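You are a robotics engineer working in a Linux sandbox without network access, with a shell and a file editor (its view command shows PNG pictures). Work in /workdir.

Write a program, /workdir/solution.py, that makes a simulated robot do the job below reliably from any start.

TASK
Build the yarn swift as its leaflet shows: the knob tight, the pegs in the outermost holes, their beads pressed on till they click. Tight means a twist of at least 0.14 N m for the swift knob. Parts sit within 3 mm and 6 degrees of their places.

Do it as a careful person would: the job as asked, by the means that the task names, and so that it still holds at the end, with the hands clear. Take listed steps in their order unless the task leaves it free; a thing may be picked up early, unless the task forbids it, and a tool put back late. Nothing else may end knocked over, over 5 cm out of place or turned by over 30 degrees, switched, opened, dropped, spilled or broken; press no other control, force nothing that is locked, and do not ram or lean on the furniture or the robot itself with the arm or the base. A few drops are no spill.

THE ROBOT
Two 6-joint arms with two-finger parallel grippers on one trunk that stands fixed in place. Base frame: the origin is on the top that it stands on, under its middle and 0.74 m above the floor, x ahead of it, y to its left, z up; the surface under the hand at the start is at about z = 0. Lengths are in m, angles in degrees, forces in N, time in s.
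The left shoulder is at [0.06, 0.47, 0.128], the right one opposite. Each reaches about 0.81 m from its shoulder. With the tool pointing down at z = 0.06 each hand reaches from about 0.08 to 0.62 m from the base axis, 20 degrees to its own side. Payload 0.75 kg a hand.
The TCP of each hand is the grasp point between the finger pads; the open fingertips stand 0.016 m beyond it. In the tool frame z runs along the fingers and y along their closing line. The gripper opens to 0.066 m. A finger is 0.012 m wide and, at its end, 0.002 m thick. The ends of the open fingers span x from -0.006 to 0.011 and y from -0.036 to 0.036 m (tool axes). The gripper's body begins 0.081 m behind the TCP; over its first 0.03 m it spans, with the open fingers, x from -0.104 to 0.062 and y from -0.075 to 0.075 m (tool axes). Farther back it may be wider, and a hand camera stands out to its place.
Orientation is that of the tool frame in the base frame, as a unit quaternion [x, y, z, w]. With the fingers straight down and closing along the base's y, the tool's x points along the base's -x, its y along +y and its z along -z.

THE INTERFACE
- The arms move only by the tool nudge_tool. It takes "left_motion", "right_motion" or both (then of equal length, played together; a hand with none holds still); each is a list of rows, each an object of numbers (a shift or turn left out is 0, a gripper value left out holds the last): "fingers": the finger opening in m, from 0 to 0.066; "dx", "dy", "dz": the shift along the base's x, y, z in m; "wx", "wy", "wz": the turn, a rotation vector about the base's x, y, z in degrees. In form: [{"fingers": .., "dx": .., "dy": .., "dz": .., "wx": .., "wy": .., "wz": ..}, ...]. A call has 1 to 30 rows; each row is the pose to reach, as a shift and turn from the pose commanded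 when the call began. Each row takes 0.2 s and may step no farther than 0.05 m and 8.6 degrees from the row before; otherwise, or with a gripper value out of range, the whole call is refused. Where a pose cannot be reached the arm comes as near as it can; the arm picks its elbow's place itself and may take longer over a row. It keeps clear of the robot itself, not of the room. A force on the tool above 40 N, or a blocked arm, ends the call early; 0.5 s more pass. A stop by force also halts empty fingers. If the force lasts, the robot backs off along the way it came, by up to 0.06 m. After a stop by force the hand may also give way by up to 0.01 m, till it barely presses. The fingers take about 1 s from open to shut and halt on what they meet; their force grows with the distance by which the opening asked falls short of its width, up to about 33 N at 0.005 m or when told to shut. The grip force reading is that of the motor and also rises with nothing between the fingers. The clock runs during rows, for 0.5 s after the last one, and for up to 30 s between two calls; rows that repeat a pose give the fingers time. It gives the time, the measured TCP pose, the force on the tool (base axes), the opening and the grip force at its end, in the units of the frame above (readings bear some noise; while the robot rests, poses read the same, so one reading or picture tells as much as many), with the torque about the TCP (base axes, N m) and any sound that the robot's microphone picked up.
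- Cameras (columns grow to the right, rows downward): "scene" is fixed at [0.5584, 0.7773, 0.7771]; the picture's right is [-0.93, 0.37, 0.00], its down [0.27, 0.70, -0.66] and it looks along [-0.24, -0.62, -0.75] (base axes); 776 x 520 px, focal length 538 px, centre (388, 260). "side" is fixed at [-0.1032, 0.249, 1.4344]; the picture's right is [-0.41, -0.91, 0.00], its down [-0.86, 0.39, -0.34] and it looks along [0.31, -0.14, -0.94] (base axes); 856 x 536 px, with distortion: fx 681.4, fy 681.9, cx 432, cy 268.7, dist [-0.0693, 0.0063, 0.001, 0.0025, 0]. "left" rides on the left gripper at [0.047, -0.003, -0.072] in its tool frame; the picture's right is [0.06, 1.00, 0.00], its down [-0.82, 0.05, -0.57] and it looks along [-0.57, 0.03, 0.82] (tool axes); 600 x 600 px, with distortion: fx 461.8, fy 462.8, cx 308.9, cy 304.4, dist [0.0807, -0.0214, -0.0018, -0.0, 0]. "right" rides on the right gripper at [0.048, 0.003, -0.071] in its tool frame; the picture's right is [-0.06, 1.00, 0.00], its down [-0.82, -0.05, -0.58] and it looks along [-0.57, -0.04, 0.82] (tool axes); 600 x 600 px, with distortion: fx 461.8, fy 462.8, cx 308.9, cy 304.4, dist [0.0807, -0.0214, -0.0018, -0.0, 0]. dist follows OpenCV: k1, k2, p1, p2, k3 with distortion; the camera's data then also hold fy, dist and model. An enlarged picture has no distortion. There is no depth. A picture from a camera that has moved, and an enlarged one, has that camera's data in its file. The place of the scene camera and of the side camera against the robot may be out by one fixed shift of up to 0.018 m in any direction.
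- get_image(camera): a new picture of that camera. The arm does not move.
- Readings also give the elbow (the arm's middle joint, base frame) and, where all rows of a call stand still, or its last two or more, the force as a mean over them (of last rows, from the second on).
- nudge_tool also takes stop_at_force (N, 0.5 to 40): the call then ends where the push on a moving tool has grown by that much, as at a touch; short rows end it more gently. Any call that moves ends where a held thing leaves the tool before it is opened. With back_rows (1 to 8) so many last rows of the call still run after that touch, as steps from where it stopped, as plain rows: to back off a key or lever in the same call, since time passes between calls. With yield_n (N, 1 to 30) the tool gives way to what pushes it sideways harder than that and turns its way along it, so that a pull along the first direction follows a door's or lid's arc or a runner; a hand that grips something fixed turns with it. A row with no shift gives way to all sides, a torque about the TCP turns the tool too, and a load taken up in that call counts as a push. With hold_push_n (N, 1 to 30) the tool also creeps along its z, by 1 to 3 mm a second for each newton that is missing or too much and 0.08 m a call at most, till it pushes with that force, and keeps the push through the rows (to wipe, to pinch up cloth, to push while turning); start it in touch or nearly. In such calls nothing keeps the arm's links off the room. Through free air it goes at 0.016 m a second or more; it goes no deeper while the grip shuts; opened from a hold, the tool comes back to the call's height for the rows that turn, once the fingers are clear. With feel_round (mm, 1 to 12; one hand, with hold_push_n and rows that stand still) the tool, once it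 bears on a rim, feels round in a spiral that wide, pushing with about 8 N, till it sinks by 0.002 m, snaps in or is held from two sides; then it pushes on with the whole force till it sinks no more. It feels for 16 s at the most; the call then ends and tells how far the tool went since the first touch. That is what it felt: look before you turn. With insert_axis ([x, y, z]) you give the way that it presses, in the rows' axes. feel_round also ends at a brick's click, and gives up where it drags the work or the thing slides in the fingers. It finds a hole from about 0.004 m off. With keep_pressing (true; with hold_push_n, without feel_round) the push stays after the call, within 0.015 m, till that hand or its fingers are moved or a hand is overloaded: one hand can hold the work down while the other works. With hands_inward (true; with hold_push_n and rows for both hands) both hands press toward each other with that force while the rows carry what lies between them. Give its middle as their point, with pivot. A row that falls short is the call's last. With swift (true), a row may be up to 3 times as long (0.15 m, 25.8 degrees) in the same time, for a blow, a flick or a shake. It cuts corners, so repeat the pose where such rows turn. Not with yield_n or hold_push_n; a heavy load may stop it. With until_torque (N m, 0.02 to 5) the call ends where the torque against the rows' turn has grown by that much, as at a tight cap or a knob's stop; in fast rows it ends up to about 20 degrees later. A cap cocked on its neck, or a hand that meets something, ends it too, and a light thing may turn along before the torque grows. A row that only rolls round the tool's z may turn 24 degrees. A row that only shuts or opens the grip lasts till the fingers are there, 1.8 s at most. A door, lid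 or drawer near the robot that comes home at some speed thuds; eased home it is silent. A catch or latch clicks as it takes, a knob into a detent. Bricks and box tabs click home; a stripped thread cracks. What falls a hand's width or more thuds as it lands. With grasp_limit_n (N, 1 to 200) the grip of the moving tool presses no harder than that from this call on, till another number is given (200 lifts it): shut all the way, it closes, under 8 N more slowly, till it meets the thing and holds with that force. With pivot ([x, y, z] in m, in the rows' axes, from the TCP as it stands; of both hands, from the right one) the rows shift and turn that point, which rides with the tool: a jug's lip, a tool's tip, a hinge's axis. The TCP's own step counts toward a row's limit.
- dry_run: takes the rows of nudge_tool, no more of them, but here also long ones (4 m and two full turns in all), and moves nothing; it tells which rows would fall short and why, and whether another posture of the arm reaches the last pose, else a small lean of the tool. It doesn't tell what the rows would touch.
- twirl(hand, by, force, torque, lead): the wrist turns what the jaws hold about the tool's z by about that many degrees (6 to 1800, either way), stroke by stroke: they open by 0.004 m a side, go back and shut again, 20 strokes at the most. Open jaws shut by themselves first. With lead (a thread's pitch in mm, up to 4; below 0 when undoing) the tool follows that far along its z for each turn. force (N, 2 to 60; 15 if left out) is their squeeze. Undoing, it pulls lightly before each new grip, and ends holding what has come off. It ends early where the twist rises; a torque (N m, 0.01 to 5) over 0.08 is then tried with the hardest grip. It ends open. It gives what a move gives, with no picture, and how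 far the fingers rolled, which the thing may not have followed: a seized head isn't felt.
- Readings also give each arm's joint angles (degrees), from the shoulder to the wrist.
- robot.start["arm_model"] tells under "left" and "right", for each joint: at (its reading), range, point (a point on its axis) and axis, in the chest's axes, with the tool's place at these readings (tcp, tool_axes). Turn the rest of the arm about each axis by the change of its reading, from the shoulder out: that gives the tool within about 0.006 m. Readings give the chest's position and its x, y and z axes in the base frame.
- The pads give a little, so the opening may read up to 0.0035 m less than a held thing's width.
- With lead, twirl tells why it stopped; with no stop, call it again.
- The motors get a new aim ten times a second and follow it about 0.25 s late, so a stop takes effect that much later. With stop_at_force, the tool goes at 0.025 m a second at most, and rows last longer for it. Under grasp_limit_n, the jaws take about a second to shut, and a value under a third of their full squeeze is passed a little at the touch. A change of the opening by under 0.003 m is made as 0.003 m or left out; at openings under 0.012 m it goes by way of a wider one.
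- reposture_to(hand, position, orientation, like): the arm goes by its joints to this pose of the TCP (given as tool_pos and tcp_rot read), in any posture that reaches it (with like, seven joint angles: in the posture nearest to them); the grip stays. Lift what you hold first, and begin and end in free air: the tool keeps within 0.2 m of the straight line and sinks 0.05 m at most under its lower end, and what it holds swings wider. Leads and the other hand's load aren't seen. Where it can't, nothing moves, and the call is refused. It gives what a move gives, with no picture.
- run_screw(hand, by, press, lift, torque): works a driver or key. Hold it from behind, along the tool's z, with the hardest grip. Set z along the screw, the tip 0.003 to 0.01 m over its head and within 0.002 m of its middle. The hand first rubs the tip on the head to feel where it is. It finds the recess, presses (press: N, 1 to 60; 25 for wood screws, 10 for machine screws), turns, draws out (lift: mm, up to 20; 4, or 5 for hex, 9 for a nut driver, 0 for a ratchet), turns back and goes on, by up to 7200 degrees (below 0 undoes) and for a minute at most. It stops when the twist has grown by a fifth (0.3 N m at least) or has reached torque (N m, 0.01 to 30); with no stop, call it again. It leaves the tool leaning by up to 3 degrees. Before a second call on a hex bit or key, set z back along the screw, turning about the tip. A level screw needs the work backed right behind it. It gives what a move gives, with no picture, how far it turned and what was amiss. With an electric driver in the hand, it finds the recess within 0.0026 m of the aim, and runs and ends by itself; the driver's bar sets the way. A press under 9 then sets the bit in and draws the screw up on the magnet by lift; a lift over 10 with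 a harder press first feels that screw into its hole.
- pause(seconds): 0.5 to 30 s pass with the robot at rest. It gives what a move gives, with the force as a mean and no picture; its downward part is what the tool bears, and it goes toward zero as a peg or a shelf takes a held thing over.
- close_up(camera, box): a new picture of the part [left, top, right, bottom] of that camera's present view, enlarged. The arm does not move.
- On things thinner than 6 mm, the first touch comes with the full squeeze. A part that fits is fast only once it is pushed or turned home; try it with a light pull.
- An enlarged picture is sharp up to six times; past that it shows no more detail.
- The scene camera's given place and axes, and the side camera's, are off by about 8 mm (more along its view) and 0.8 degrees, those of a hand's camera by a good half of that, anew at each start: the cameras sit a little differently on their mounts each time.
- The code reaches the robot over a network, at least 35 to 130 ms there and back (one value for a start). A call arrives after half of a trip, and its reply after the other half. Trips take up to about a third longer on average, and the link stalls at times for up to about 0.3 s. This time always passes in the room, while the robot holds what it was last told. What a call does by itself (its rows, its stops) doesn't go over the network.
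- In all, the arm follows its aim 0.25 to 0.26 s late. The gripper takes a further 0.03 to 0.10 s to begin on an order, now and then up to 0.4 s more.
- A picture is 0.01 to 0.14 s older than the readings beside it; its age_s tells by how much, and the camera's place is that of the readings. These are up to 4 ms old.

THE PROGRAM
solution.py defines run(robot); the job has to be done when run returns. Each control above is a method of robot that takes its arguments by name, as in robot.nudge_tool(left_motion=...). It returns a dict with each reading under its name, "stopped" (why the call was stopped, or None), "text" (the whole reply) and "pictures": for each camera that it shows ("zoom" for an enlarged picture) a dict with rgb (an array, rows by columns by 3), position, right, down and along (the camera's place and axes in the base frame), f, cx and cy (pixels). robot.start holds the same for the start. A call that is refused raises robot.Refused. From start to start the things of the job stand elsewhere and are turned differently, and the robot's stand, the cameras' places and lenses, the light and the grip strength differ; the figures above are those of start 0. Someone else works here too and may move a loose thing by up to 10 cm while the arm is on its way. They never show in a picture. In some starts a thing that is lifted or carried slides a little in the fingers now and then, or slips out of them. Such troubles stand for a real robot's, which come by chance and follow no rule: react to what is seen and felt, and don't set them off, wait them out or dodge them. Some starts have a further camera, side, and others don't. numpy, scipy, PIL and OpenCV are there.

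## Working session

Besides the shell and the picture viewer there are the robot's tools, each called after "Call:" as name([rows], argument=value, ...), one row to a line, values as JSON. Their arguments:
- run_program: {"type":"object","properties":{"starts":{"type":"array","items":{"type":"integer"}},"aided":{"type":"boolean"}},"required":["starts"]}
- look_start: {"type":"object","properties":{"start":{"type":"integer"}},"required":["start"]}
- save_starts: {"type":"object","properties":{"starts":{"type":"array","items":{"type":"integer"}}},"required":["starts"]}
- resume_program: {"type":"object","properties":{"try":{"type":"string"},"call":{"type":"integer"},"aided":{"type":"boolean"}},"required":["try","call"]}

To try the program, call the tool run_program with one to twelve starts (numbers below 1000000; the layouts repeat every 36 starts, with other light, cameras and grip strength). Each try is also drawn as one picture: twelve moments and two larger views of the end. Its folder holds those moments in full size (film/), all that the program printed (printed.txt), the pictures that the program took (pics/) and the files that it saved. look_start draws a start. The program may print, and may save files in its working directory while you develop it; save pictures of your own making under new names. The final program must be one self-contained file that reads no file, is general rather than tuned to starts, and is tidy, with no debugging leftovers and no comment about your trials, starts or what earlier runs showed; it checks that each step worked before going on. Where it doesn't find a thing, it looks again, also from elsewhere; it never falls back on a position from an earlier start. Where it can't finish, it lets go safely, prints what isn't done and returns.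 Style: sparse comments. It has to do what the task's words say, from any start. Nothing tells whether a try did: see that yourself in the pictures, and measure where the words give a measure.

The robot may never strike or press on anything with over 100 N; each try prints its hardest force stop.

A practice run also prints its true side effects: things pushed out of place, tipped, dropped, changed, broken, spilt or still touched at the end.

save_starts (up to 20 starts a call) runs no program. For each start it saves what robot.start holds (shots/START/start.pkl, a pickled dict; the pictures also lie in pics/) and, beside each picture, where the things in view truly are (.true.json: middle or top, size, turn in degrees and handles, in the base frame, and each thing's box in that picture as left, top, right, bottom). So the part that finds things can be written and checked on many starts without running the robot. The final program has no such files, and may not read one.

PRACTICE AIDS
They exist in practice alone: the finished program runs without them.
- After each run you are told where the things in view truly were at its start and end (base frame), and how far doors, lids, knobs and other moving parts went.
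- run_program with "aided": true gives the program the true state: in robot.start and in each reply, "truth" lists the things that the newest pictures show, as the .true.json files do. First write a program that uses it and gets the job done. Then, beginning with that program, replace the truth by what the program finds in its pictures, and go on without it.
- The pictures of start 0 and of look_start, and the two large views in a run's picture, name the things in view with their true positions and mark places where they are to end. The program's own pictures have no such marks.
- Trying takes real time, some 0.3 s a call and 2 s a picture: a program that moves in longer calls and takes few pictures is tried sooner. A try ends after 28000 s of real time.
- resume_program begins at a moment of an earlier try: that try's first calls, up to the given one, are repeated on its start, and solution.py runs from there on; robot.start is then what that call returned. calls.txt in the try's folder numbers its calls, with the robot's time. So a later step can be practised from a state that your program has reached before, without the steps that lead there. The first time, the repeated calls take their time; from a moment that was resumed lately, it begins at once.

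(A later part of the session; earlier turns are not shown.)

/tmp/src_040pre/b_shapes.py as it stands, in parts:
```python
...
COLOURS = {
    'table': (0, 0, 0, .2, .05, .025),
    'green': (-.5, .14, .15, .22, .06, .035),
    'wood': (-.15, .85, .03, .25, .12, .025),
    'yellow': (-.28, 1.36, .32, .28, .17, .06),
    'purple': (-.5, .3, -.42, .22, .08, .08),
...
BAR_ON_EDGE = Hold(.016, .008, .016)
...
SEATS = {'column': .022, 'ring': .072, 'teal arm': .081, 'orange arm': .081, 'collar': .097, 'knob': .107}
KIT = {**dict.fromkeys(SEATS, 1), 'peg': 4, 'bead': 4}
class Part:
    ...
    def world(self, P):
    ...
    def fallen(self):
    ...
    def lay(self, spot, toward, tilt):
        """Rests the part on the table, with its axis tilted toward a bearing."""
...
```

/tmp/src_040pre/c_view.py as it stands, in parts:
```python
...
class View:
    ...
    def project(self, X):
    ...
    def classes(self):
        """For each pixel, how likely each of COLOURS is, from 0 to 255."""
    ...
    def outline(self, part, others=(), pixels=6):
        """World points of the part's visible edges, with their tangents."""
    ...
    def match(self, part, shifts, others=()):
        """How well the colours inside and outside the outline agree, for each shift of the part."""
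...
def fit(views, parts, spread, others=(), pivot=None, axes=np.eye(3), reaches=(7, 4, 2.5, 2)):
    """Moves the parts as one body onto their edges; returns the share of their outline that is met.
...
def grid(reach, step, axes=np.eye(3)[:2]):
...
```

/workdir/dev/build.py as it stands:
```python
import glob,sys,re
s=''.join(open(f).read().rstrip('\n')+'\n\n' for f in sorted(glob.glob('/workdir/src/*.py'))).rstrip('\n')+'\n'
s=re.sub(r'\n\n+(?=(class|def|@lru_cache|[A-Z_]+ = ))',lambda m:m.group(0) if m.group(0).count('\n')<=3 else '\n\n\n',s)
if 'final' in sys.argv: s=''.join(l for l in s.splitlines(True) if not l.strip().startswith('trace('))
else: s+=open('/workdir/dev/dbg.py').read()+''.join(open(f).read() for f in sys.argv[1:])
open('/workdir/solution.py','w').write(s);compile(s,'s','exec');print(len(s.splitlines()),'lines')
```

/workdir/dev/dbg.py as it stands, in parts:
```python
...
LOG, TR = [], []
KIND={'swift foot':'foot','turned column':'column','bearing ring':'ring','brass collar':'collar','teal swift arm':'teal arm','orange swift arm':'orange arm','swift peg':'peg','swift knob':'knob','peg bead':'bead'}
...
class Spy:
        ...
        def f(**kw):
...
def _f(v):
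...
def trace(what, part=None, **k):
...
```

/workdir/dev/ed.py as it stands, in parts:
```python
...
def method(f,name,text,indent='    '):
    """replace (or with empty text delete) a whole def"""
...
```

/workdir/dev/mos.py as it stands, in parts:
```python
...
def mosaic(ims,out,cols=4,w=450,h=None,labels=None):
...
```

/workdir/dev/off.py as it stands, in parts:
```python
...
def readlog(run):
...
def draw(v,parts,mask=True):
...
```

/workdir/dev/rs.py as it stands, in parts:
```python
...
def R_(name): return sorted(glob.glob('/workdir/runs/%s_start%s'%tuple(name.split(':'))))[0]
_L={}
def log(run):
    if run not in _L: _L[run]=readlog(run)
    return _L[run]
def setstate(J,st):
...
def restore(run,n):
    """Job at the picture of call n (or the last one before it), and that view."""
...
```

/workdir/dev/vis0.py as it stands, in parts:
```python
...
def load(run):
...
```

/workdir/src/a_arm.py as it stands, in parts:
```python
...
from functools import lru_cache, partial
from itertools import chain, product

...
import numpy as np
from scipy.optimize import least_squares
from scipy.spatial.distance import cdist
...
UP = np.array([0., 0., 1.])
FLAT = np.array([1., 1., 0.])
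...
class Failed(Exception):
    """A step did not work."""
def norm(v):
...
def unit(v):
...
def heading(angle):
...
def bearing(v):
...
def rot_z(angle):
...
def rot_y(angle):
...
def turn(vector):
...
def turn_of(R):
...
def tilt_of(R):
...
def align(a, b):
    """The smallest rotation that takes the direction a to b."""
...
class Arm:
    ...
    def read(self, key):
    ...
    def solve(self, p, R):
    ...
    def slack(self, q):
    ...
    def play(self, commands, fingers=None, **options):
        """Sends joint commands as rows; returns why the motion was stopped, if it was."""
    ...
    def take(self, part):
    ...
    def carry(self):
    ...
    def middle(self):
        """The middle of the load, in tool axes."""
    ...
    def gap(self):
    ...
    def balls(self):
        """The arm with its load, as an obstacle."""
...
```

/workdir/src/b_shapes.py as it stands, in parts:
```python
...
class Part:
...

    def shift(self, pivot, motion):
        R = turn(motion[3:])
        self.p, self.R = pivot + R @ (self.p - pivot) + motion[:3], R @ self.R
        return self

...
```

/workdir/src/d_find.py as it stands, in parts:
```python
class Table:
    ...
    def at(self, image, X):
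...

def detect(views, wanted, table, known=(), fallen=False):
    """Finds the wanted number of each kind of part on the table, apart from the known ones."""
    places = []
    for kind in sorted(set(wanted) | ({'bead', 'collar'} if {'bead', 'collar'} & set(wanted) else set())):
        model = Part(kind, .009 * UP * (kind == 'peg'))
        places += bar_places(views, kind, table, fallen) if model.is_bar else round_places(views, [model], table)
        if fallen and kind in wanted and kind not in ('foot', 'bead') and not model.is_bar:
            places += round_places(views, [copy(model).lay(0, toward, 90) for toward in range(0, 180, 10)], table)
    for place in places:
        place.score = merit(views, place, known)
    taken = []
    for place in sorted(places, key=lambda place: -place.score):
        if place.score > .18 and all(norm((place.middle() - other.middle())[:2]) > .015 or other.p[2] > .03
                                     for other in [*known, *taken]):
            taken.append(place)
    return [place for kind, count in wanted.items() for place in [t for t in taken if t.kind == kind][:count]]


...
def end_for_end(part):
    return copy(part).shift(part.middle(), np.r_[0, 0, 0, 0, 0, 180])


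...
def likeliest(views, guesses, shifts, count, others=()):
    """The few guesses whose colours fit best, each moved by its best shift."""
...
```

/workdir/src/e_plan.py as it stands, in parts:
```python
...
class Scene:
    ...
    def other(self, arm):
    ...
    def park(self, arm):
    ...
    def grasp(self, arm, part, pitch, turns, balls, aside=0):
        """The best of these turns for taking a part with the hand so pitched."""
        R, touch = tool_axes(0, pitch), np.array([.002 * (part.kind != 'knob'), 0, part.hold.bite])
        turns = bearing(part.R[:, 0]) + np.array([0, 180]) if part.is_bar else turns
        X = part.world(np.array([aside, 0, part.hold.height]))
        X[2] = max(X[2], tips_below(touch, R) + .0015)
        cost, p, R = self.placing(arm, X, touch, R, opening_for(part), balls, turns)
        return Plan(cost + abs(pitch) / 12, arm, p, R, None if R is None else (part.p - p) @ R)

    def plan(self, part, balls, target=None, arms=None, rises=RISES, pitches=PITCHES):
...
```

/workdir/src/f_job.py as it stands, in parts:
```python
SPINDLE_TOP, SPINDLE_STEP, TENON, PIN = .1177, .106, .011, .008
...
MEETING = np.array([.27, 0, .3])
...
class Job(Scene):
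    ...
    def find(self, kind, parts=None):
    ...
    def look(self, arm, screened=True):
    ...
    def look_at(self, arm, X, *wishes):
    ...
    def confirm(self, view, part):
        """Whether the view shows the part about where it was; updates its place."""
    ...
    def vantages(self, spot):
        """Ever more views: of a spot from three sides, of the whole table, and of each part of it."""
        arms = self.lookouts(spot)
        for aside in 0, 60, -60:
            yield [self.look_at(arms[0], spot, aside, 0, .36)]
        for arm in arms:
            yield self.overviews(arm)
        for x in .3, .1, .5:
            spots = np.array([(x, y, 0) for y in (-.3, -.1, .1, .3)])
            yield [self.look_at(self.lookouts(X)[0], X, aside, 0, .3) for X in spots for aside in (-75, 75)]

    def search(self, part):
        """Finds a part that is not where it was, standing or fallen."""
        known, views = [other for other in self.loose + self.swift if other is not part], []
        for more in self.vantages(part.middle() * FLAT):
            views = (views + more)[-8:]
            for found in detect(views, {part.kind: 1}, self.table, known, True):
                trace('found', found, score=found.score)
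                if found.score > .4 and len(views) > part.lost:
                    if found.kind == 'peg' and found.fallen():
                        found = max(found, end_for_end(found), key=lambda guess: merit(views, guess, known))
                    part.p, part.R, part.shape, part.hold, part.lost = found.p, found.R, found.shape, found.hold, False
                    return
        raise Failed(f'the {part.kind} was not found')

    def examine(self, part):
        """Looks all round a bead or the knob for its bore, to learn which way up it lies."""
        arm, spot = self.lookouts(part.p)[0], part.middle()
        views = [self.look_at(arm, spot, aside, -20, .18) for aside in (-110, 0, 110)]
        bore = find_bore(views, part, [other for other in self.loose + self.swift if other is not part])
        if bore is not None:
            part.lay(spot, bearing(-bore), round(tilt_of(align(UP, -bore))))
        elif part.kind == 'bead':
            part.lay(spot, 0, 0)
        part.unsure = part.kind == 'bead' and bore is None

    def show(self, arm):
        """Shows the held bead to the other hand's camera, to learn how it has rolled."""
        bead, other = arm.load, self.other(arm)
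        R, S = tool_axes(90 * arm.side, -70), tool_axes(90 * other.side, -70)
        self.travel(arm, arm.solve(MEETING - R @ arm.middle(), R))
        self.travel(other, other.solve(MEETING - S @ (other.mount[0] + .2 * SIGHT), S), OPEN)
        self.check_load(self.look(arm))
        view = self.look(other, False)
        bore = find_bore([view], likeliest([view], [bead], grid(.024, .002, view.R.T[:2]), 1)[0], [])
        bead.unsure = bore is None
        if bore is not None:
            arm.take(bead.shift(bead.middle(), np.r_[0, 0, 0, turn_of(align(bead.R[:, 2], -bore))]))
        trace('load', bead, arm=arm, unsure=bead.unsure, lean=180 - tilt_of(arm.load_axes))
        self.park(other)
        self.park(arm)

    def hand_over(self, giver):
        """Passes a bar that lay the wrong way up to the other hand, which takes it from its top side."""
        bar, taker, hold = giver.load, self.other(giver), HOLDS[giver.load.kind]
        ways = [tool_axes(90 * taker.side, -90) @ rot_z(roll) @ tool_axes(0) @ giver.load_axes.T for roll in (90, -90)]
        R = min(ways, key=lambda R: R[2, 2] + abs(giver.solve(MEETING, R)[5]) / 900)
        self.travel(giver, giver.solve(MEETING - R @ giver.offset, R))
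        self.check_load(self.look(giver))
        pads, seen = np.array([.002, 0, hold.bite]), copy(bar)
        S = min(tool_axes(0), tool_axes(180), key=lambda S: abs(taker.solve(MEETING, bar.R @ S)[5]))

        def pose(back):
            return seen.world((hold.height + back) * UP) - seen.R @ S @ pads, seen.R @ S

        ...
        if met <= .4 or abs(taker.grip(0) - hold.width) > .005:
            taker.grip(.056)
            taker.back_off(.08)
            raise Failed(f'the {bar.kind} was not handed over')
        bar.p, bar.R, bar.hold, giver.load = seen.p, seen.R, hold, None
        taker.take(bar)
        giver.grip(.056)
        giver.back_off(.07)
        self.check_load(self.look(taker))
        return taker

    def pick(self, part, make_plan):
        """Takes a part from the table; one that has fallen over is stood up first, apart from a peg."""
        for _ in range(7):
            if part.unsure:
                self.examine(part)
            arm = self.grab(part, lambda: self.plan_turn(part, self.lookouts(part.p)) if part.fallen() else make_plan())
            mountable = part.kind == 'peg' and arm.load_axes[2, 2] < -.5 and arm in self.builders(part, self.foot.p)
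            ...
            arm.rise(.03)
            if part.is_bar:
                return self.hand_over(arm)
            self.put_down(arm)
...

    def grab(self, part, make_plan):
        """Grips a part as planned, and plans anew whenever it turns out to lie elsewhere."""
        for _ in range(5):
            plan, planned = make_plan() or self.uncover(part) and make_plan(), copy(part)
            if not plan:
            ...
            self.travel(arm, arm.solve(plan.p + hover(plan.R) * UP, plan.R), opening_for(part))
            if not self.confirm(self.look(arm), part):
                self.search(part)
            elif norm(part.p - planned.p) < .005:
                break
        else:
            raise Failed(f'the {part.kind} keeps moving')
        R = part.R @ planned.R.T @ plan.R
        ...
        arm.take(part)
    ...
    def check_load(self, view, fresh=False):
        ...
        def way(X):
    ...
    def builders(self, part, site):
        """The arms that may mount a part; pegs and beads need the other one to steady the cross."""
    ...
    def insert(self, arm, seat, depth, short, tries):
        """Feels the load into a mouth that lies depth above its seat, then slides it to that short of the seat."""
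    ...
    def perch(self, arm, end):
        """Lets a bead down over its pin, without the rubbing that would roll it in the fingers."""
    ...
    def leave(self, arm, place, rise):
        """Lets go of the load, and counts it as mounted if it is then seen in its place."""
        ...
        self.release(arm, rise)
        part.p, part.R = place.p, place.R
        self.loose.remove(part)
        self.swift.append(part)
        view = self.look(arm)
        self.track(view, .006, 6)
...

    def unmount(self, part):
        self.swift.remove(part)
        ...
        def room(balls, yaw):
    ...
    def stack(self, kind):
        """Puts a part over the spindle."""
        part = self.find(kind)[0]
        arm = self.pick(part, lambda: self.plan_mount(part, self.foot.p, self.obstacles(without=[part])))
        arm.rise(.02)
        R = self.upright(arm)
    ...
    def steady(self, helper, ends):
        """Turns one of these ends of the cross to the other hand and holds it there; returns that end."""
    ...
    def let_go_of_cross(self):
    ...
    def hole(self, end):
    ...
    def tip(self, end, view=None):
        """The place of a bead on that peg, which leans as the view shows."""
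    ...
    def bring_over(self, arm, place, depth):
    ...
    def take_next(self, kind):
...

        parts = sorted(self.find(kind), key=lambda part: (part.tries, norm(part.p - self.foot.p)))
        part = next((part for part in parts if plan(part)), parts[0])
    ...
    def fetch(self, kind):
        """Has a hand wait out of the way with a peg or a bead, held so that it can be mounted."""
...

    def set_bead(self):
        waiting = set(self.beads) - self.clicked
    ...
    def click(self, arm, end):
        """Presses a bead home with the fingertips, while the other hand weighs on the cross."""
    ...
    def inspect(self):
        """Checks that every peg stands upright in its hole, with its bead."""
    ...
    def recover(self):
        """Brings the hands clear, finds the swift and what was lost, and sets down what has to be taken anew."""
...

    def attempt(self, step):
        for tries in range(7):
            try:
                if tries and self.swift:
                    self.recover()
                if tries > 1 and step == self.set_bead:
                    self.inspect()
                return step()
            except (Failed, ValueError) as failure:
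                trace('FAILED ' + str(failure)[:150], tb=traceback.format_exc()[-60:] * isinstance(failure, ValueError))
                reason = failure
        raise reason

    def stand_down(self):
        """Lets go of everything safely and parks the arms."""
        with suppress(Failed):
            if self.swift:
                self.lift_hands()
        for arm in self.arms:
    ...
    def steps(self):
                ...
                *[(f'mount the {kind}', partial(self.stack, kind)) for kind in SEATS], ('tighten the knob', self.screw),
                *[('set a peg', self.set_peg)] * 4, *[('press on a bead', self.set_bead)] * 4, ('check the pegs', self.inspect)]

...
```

```bash
cd /workdir/dev; python3 - <<'E'
from rs import *
L=log(R_('040:25'))
for name,kw,d,_ in L[1:]:
    if d['n'] in (243,244,245,246,247,248):
        print(d['n'],name,d['clock'],len(kw.get('right_motion',[])),d.get('right_tool_pos'),d.get('right_finger_gap'),d.get('heard'),d.get('right_wrist_force'))
    if d['pictures'] and d['n'] in (242,255,257,259,343):
        print(d['n'],[(t['name'],t['centre'],t['yaw'],t['tilt']) for t in d.get('truth',[]) if 'arm' in t['name']])
E
python3 rs.py s600 040:25 208 210 255 raw
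```

```text
242 [('teal swift arm', [0.216, 0.027, 0.089], 156.0, 0), ('orange swift arm', [0.338, -0.475, 0.008], -29.0, 0)]
243 nudge_tool 340.9 2 [0.3419, -0.4762, 0.0408] 0.0276 None [-0.6, 0.9, -6.1]
244 nudge_tool 347.1 25 [0.2176, 0.0287, 0.1688] 0.0 None [1.4, 3.1, 1.1]
245 nudge_tool 348.1 2 [0.2179, 0.0289, 0.1718] 0.0 None [-0.7, 0.3, -3.6]
246 nudge_tool 349.1 1 [0.2182, 0.0299, 0.1734] 0.014 None [4.8, 14.9, 2.4]
247 nudge_tool 350.3 3 [0.2182, 0.0293, 0.2253] 0.014 None [-6.1, -15.9, -6.2]
248 nudge_tool 351.3 0 [0.2183, 0.0293, 0.2258] 0.014 None [-6.9, -15.7, -6.4]
255 [('teal swift arm', [0.216, 0.027, 0.089], 156.0, 0), ('orange swift arm', [0.216, 0.026, 0.115], 66.0, 41)]
257 [('teal swift arm', [0.216, 0.027, 0.089], 156.0, 0), ('orange swift arm', [0.216, 0.026, 0.115], 66.0, 41)]
259 [('teal swift arm', [0.216, 0.027, 0.089], 156.0, 0), ('orange swift arm', [0.216, 0.026, 0.115], 66.0, 41)]
343 [('teal swift arm', [0.216, 0.027, 0.089], 140.0, 0), ('orange swift arm', [0.216, 0.026, 0.115], 43.0, 41)]
```

View /workdir/view/m.png

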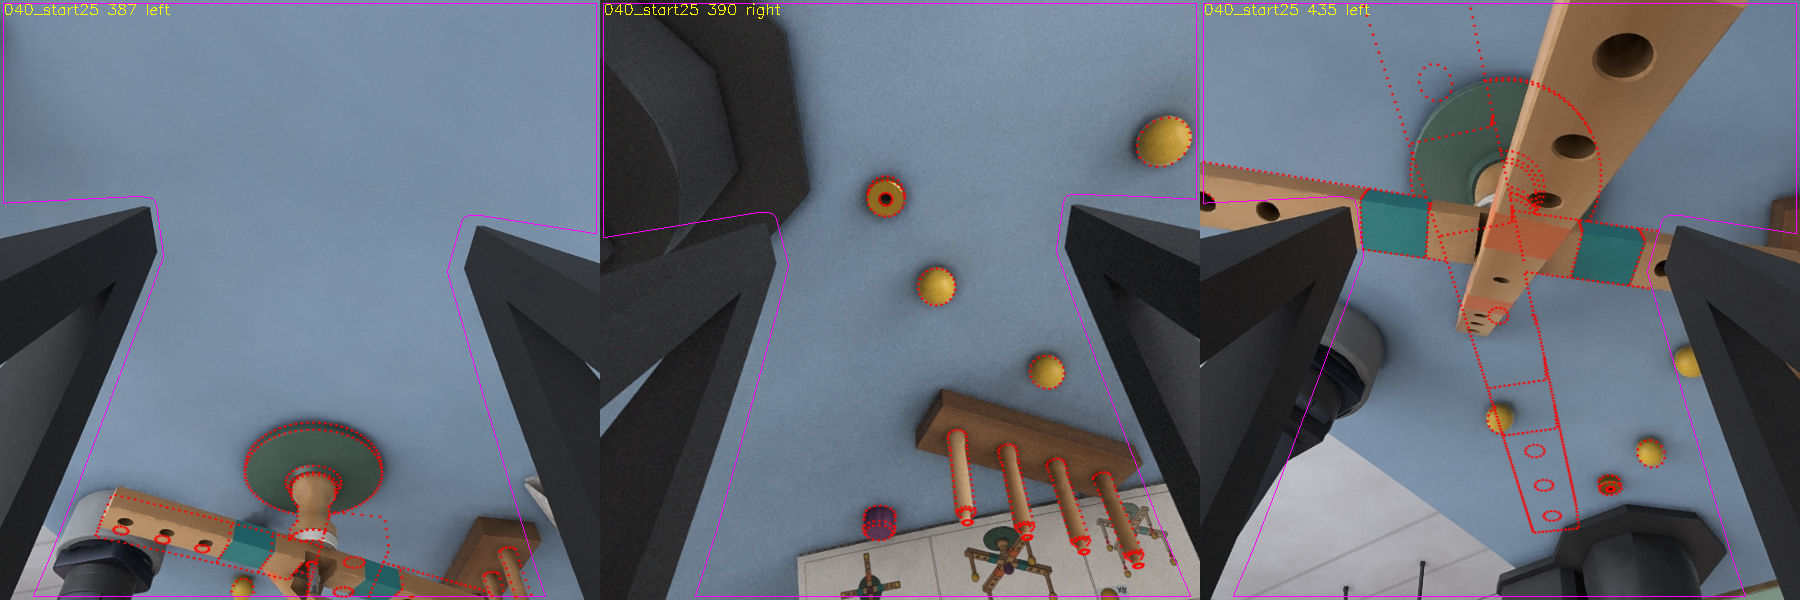

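```bash
cd /workdir/dev; python3 - <<'E'
from rs import *
for run in sorted(glob.glob('/workdir/runs/0[2-4]*')):
    if not os.path.exists(run+'/trace.txt'): continue
    T=open(run+'/trace.txt').read()
    if 'left the tool' not in T and 'slipped out' not in T: continue
    L=pickle.load(open(run+'/log.pkl','rb'))
    for i,(name,kw,d,_) in enumerate(L):
        if 'left the tool' in (d.get('stopped') or ''):
            h='left' if 'left_motion' in kw else 'right'
            st=[l[2] for l in L[:i] if 'state' in l[2]]
            if not st: continue
            s=st[-1]['state'];k=s['arms'][h][2];kind=s['parts'][k][0] if k is not None else None
            after=[t for l in L[i:i+40] for t in (l[2].get('truth') or []) if l[2]['pictures'] and KIND.get(t['name'])==kind]
            print(run[-11:],d['n'],kind,d['stack'][4:7],d['stopped'][8:17],len(kw[h+'_motion']),d[h+'_tool_pos'],'from',s['parts'][k][1].round(2) if kind else '','->',after and (after[0]['centre'],after[0]['tilt']))
E
```

```text
/035_start0 300 None ['stack', 'attempt', 'build'] in row 1  1 [0.1317, -0.3439, 0.0369] from  -> []
035_start13 153 column ['drive', 'travel', 'stack'] in row 6  18 [0.3145, -0.362, 0.1449] from [ 0.28 -0.4   0.  ] -> ([0.442, -0.403, 0.019], 90)
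035_start18 182 teal arm ['drive', 'travel', 'stack'] in row 3  19 [0.2463, 0.2059, 0.1249] from [ 0.24  0.21 -0.  ] -> ([0.247, 0.207, 0.008], 0)
/035_start5 216 collar ['drive', 'travel', 'stack'] in row 5  21 [0.3443, -0.2254, 0.1592] from [ 0.35 -0.22  0.  ] -> ([0.339, -0.184, 0.005], 0)
038_start21 232 None ['relax', 'recover', 'attempt'] in row 1  2 [0.2533, 0.4411, 0.3015] from  -> ([0.273, -0.104, 0.01], 0)
038_start25 181 orange arm ['drive', 'travel', 'stack'] in row 6  24 [0.4701, 0.2559, 0.1706] from [0.48 0.24 0.  ] -> ([0.469, 0.307, 0.008], 180)
038_start25 203 orange arm ['drive', 'travel', 'stack'] in row 9  23 [0.4439, 0.2383, 0.1721] from [ 0.48  0.3  -0.  ] -> ([0.453, 0.275, 0.008], 180)
040_start25 244 orange arm ['drive', 'travel', 'stack'] in row 25 25 [0.2176, 0.0287, 0.1688] from [ 0.34 -0.48 -0.  ] -> ([0.216, 0.026, 0.115], 41)
```

```bash
cd /workdir; cat > /tmp/e4.py <<'E'
import sys; sys.path.insert(0,'dev'); from ed import *
sub(A,'from itertools import chain, product','from itertools import chain, combinations, product')
sub(A,'from scipy.optimize','from scipy import ndimage\nfrom scipy.optimize')
sub(B,'''    def shift(self, pivot''','''    def face(self, axis):
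        """Turns the part about its middle until it points that way."""
        return self.shift(self.middle(), np.r_[0, 0, 0, turn_of(align(self.R[:, 2], axis))])

    def shift(self, pivot''')
method(D,'merit','''
def merit(views, part, others=(), aloft=False):
    """Fits a part, on the table unless it is aloft; tells from 0 to 1 how well its edges and colours agree."""
    views = [view for view in views if len(view.outline(part, others)[0]) >= 8]
    if not views:
        return 0
    if aloft:
        lean = 6 * (part.kind != 'bead')
        edges = fit(views, [part], [.005] * 3 + [lean] * 3, others, part.middle(), reaches=(12, 9, 6, 4, 3, 2))
    else:
        swing = 3 * (part.is_bar or part.fallen() and part.kind != 'bead')
        edges = fit(views, [part], [.004, .004, 0, 0, 0, swing], others, part.middle(), reaches=(6, 4, 3, 2)[not swing:])
    colours = sorted(view.match(part, np.zeros((1, 3)), others)[0] for view in views)
    return edges * max(np.mean(colours[len(colours) // 2:]), 0)
''',indent='')
sub(D,'''def detect(views''','''def blobs(views, colour, table, known):
    """Points in space at which the views agree on a colour that no known part accounts for."""
    cells, votes = table.cells[:, :, None] + np.arange(.005, .2, .01)[:, None] * UP, 0
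    for view in views:
        fresh = np.uint8(view.free)
        for ball in (ball for part in known if part.shape.colour == colour for ball in part.balls()):
            radius = (ball[3] + .003) * view.f[0] / norm(ball[:3] - view.p)
            cv2.circle(fresh, np.clip(view.project(ball[:3]), -5000, 5000).astype(int).tolist(), int(radius), 0, -1)
        votes = votes + view.at(fresh * (view.classes[..., list(COLOURS).index(colour)] / 255 - .5), view.project(cells))
    labels = ndimage.label((votes > .6) & (table.room[..., None] > 0))[0]
    weights = np.bincount(labels.ravel(), votes.ravel() * (labels.ravel() > 0))
    return [np.average(cells[labels == k], 0, votes[labels == k] ** 3) for k in np.argsort(-weights)[:4] if weights[k] > 3]


def places_aloft(views, kind, table, known):
    """Likely places of a part that leans against other things or lies on them."""
    model = Part(kind, np.zeros(3)).lay(0, 0, 0)
    if model.is_bar:
        groups = [((a + b) / 2, [turn(roll * unit(b - a)) @ align(heading(0), unit(b - a)) for roll in range(0, 360, 15)])
                  for a, b in combinations(blobs(views, model.shape.band, table, known), 2) if abs(norm(b - a) - .115) < .025]
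    else:
        tilts = range(0, {'bead': 1, 'peg': 181, 'knob': 181}.get(kind, 91), 15)
        turns = [rot_z(toward) @ rot_y(tilt) for tilt in tilts
                 for toward in np.linspace(0, 360, int(1 + 18 * heading(tilt)[1]), endpoint=False)]
        groups = [(spot, turns) for spot in blobs(views, model.shape.colour, table, known)]
    places = []
    for spot, turns in groups:
        guesses = [copy(model).shift(model.middle(), np.r_[spot - model.middle(), turn_of(R)]) for R in turns]
        places += likeliest(views[-3:], guesses, grid(.012, .004, np.eye(3)), 6 + 6 * model.is_bar, known)
    for place in places:
        place.hold = BAR_ON_EDGE if place.is_bar and abs(place.R[2, 1]) > abs(place.R[2, 2]) else place.hold
        place.score = merit(views, place, known, True) - .08
    return places


def detect(views''')
sub(F,'''        for aside in 0, 60, -60:
            yield [self.look_at(arms[0], spot, aside, 0, .36)]''','''        for aside, pitch in (0, 0), (70, -20), (-70, -20):
            yield [self.look_at(arms[0], spot, aside, pitch, .38)]''')
sub(F,"X, aside, 0, .3) for X in spots","X, aside, -10, .38) for X in spots")
method(F,'search','''
    def search(self, part):
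        """Finds a part that is not where it was, standing or fallen."""
        known, views = [other for other in self.loose + self.swift if other is not part], []
        for more in self.vantages(part.middle() * FLAT + .03 * UP):
            views = (views + more)[-8:]
            if part.lost and len(views) < 3:
                continue
            places = detect(views, {part.kind: 1}, self.table, known, True)
            if part.lost:
                places += places_aloft(views, part.kind, self.table, known)
            found = max(places, key=lambda place: place.score, default=None)
            trace('found', found, scores=np.array([place.score for place in places]) / 10)
            if found and found.score > .4:
                if found.kind == 'peg' and found.fallen():
                    found = max(found, end_for_end(found), key=lambda guess: merit(views, guess, known))
                part.p, part.R, part.shape, part.hold, part.lost = found.p, found.R, found.shape, found.hold, False
                return
        raise Failed(f'the {part.kind} was not found')
''')
sub(D,'''    return copy(part).shift(part.middle(), np.r_[0, 0, 0, 0, 0, 180])''','''    return copy(part).face(-part.R[:, 2])''')
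sub(F,'''        if bore is not None:
            part.lay(spot, bearing(-bore), round(tilt_of(align(UP, -bore))))
        elif part.kind == 'bead':
            part.lay(spot, 0, 0)
        part.unsure = part.kind == 'bead' and bore is None
''','''        part.unsure = part.kind == 'bead' and bore is None
        if bore is not None or part.unsure:
            part.face(UP if part.unsure else -bore)
''')
sub(F,"arm.take(bead.shift(bead.middle(), np.r_[0, 0, 0, turn_of(align(bead.R[:, 2], -bore))]))","arm.take(bead.face(-bore))")
sub(F,'''        self.check_load(self.look(taker))
        return taker''','''        self.park(giver)
        self.check_load(self.look(taker))
        return taker''')
sub(F,'''        for _ in range(5):
            plan, planned''','''        for tries in range(5):
            plan, planned''')
sub(F,'''            if not self.confirm(self.look(arm), part):
                self.search(part)
            elif norm''','''            if not self.confirm(self.look(arm), part):
                part.lost = tries > 1 and part is not self.foot
                self.search(part)
            elif norm''')
sub(F,'''        part.p, part.R = place.p, place.R
        self.loose.remove(part)
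        self.swift.append(part)
        view''','''        self.mount(part, place)
        view''')
sub(F,'''    def unmount(self''','''    def mount(self, part, place):
        part.p, part.R = place.p, place.R
        self.loose.remove(part)
        self.swift.append(part)

    def adopt(self, part):
        """Counts a part as mounted if it has turned up in its place."""
        if part.kind in SEATS:
            seat = Part(part.kind, self.foot.p + SEATS[part.kind] * UP, rot_z(bearing(part.R[:, 0])))
            if part.kind != 'knob' and norm(part.p - seat.p) < .004 and tilt_of(part.R) < 8:
                self.mount(part, seat)
            return
        group, place = (self.pegs, self.hole) if part.kind == 'peg' else (self.beads, self.tip)
        for end in set(range(4) if part.kind == 'peg' else self.pegs) - set(group):
            if norm(part.p - place(end).p) < .008 and not part.fallen():
                group[end], part.unsure = part, False
                self.mount(part, part)

    def unmount(self''')
sub(F,'''            self.search(part)

    def find_swift''','''            self.search(part)
            if part.p[2] > .015:
                self.adopt(part)

    def find_swift''')
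sub(F,'''        """Puts a part over the spindle."""
''','''        """Puts a part over the spindle."""
        if not self.find(kind):
            return
''')
sub(F,"key=lambda part: (part.tries, norm","key=lambda part: (part.p[2] < .03, part.tries, norm")
method(F,'set_peg','''
    def set_pegs(self):
        while len(self.pegs) < 4:
            arm, peg = self.fetch('peg')
            end = self.steady(self.other(arm), set(range(4)) - set(self.pegs))
            self.bring_over(arm, self.hole(end), TENON)
            self.leave(arm, self.insert(arm, partial(self.hole, end), TENON, 0, 3), .06)
            self.pegs[end] = peg
            self.let_go_of_cross()
''')
method(F,'set_bead','''
    def set_beads(self):
        while len(self.clicked) < 4:
            waiting = set(self.beads) - self.clicked
            if waiting:
                arm = self.builders(self.beads[min(waiting)], self.foot.p)[0]
                end = self.steady(self.other(arm), waiting)
            else:
                arm, bead = self.fetch('bead')
                end = self.steady(self.other(arm), set(self.pegs) - set(self.beads))
                self.bring_over(arm, self.tip(end), PIN)
                self.link.sounds = ''
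                self.leave(arm, self.perch(arm, end), .03)
                self.beads[end] = bead
            self.click(arm, end)
            self.let_go_of_cross()
''')
method(F,'attempt','''
    def attempt(self, step):
        """Does a step; gives up after several failures with no part mounted in between."""
        failures, best = 0, 0
        while True:
            try:
                if failures and self.swift:
                    self.recover()
                if failures > 1 and step == self.set_beads:
                    self.inspect()
                return step()
            except (Failed, ValueError):
                trace('FAILED ' + str(sys.exc_info()[1])[:150], tb=traceback.format_exc()[-60:] * (sys.exc_info()[0] is not Failed))
                failures = 1 if len(self.swift) > best else failures + 1
                best = max(best, len(self.swift))
                if failures > 6:
                    raise
''')
sub(F,"*[('set a peg', self.set_peg)] * 4, *[('press on a bead', self.set_bead)] * 4,","('set the pegs', self.set_pegs), ('press on the beads', self.set_beads),")
E
python3 /tmp/e4.py; python3 dev/build.py
cd dev; python3 - <<'E'
import re
s=open('rs.py').read()
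s=s.replace("def log(run):\n    if run not in _L: _L[run]=readlog(run)","def log(run):\n    if run not in _L:\n        L=readlog(run);_L[run]=L[:1]+[('pad',{},{'pictures':{},'n':-1},'')]*(L[1][2]['n']-1)+L[1:]")
open('rs.py','w').write(s)
E
cat > r2.py <<'E'
from rs import *
import time
run=R_(sys.argv[1]);kind=sys.argv[2].replace('_',' ');V=[]
for n in sys.argv[3:]:
    J,v=restore(run,int(n));V.append(v)
tr=[t for t in v.truth if KIND.get(t['name'])==kind]
print([(t['centre'],t['yaw'],t['tilt']) for t in tr])
cands=J.find(kind) 
me=max(cands,key=lambda p:p.p[2]) if cands else None
known=[p for p in J.loose+J.swift if p is not me]
t=time.time();A=detect(V,{kind:1},J.table,known,True);t1=time.time();B=places_aloft(V,kind,J.table,known);print('%.1f s %.1f s'%(t1-t,time.time()-t1))
for p in A+sorted(B,key=lambda p:-p.score)[:5]: print('A' if p in A else 'B',p.middle(),'tilt %.0f yaw %.0f score %.2f'%(tilt_of(p.R),bearing(p.R[:,0 if p.is_bar else 2]),p.score))
b=max(A+B,key=lambda p:p.score,default=None)
mosaic([draw(v,[b] if b else []) for v in V],'/workdir/view/m.png',len(V),450,450,[str(v.n) for v in V])
E
OMP_NUM_THREADS=1 python3 r2.py 040:25 orange_arm 257 259 261
```

```text
2396 lines
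[([0.216, 0.026, 0.115], 66.0, 41)]
1.7 s 2.3 s
B [0.2226 0.0232 0.1155] tilt 41 yaw -114 score 0.58
B [0.2226 0.0232 0.1155] tilt 41 yaw -114 score 0.58
B [0.2226 0.0232 0.1155] tilt 41 yaw -114 score 0.57
B [0.2227 0.0232 0.1156] tilt 139 yaw -114 score 0.48
B [0.2227 0.0233 0.1156] tilt 139 yaw -114 score 0.48
```

```bash
cd /workdir; cat > /tmp/e5.py <<'E'
import sys; sys.path.insert(0,'dev'); from ed import *
sub(E,'''        turns = bearing(part.R[:, 0]) + np.array([0, 180]) if part.is_bar else turns
        X = part.world(np.array([aside, 0, part.hold.height]))
''','''        X = part.world(np.array([aside, 0, part.hold.height]))
        if part.is_bar:
            turns, own = bearing(part.R[:, 0]) + np.array([0, 180]), part.balls()
            balls = np.vstack([balls, own[norm(own[:, :3] - X) > .05]])
''')
sub(F,"R = min(ways, key=lambda R: R[2, 2] + abs(giver.solve(MEETING, R)[5]) / 900)","R = max(ways, key=lambda R: giver.slack(giver.solve(MEETING - R @ giver.offset, R)) - 50 * R[2, 2])")
sub(F,'''            if part.is_bar:
                return self.hand_over(arm)''','''            if part.is_bar and arm.load_axes[2, 2] > -.5:
                return self.hand_over(arm)''')
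E
python3 /tmp/e5.py
cat > dev/drop.py <<'E'

_follow = Arm.follow
DROPS = {}
def _dropping(arm, legs, speed=.035, fingers=None):
    caller = [sys._getframe(k).f_code.co_name for k in (1, 2, 3)]
    if not DROPS:
        DROPS['rng'] = rng = np.random.default_rng(int(abs(LOG[0][2]['left_tool_pos'][0]) * 1e4) + SEED)
        DROPS['kinds'] = list(rng.choice(KINDS, NDROP, replace=False))
        TR.append('drops ' + str(DROPS['kinds']))
    rng = DROPS['rng']
    if arm.load and arm.load.kind in DROPS['kinds'] and caller[0] == 'drive' and caller[2] in ('stack', 'bring_over', 'fetch'):
        if caller[2] != 'fetch' or rng.random() < .5:
            DROPS['kinds'].remove(arm.load.kind)
            way = [q for leg in legs for q in leg]
            k = len(way) if rng.random() < .3 else int(rng.integers(3, len(way)))
            _follow(arm, [way[:k]], speed, fingers)
            arm.carry(); TR.append('%d DROP %s at %s' % (SPY.n, arm.load.kind, _f(arm.load.p)))
            arm.play([arm.command], arm.gap() + .008); arm.play([arm.command] * 3); arm.play([arm.command], 0)
            raise Failed('dropped ' + arm.load.kind)
    _follow(arm, legs, speed, fingers)
Arm.follow = _dropping
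SEED, NDROP, KINDS = 0, 3, list(KIT)
E
python3 dev/build.py dev/drop.py
```

```text
2420 lines
```

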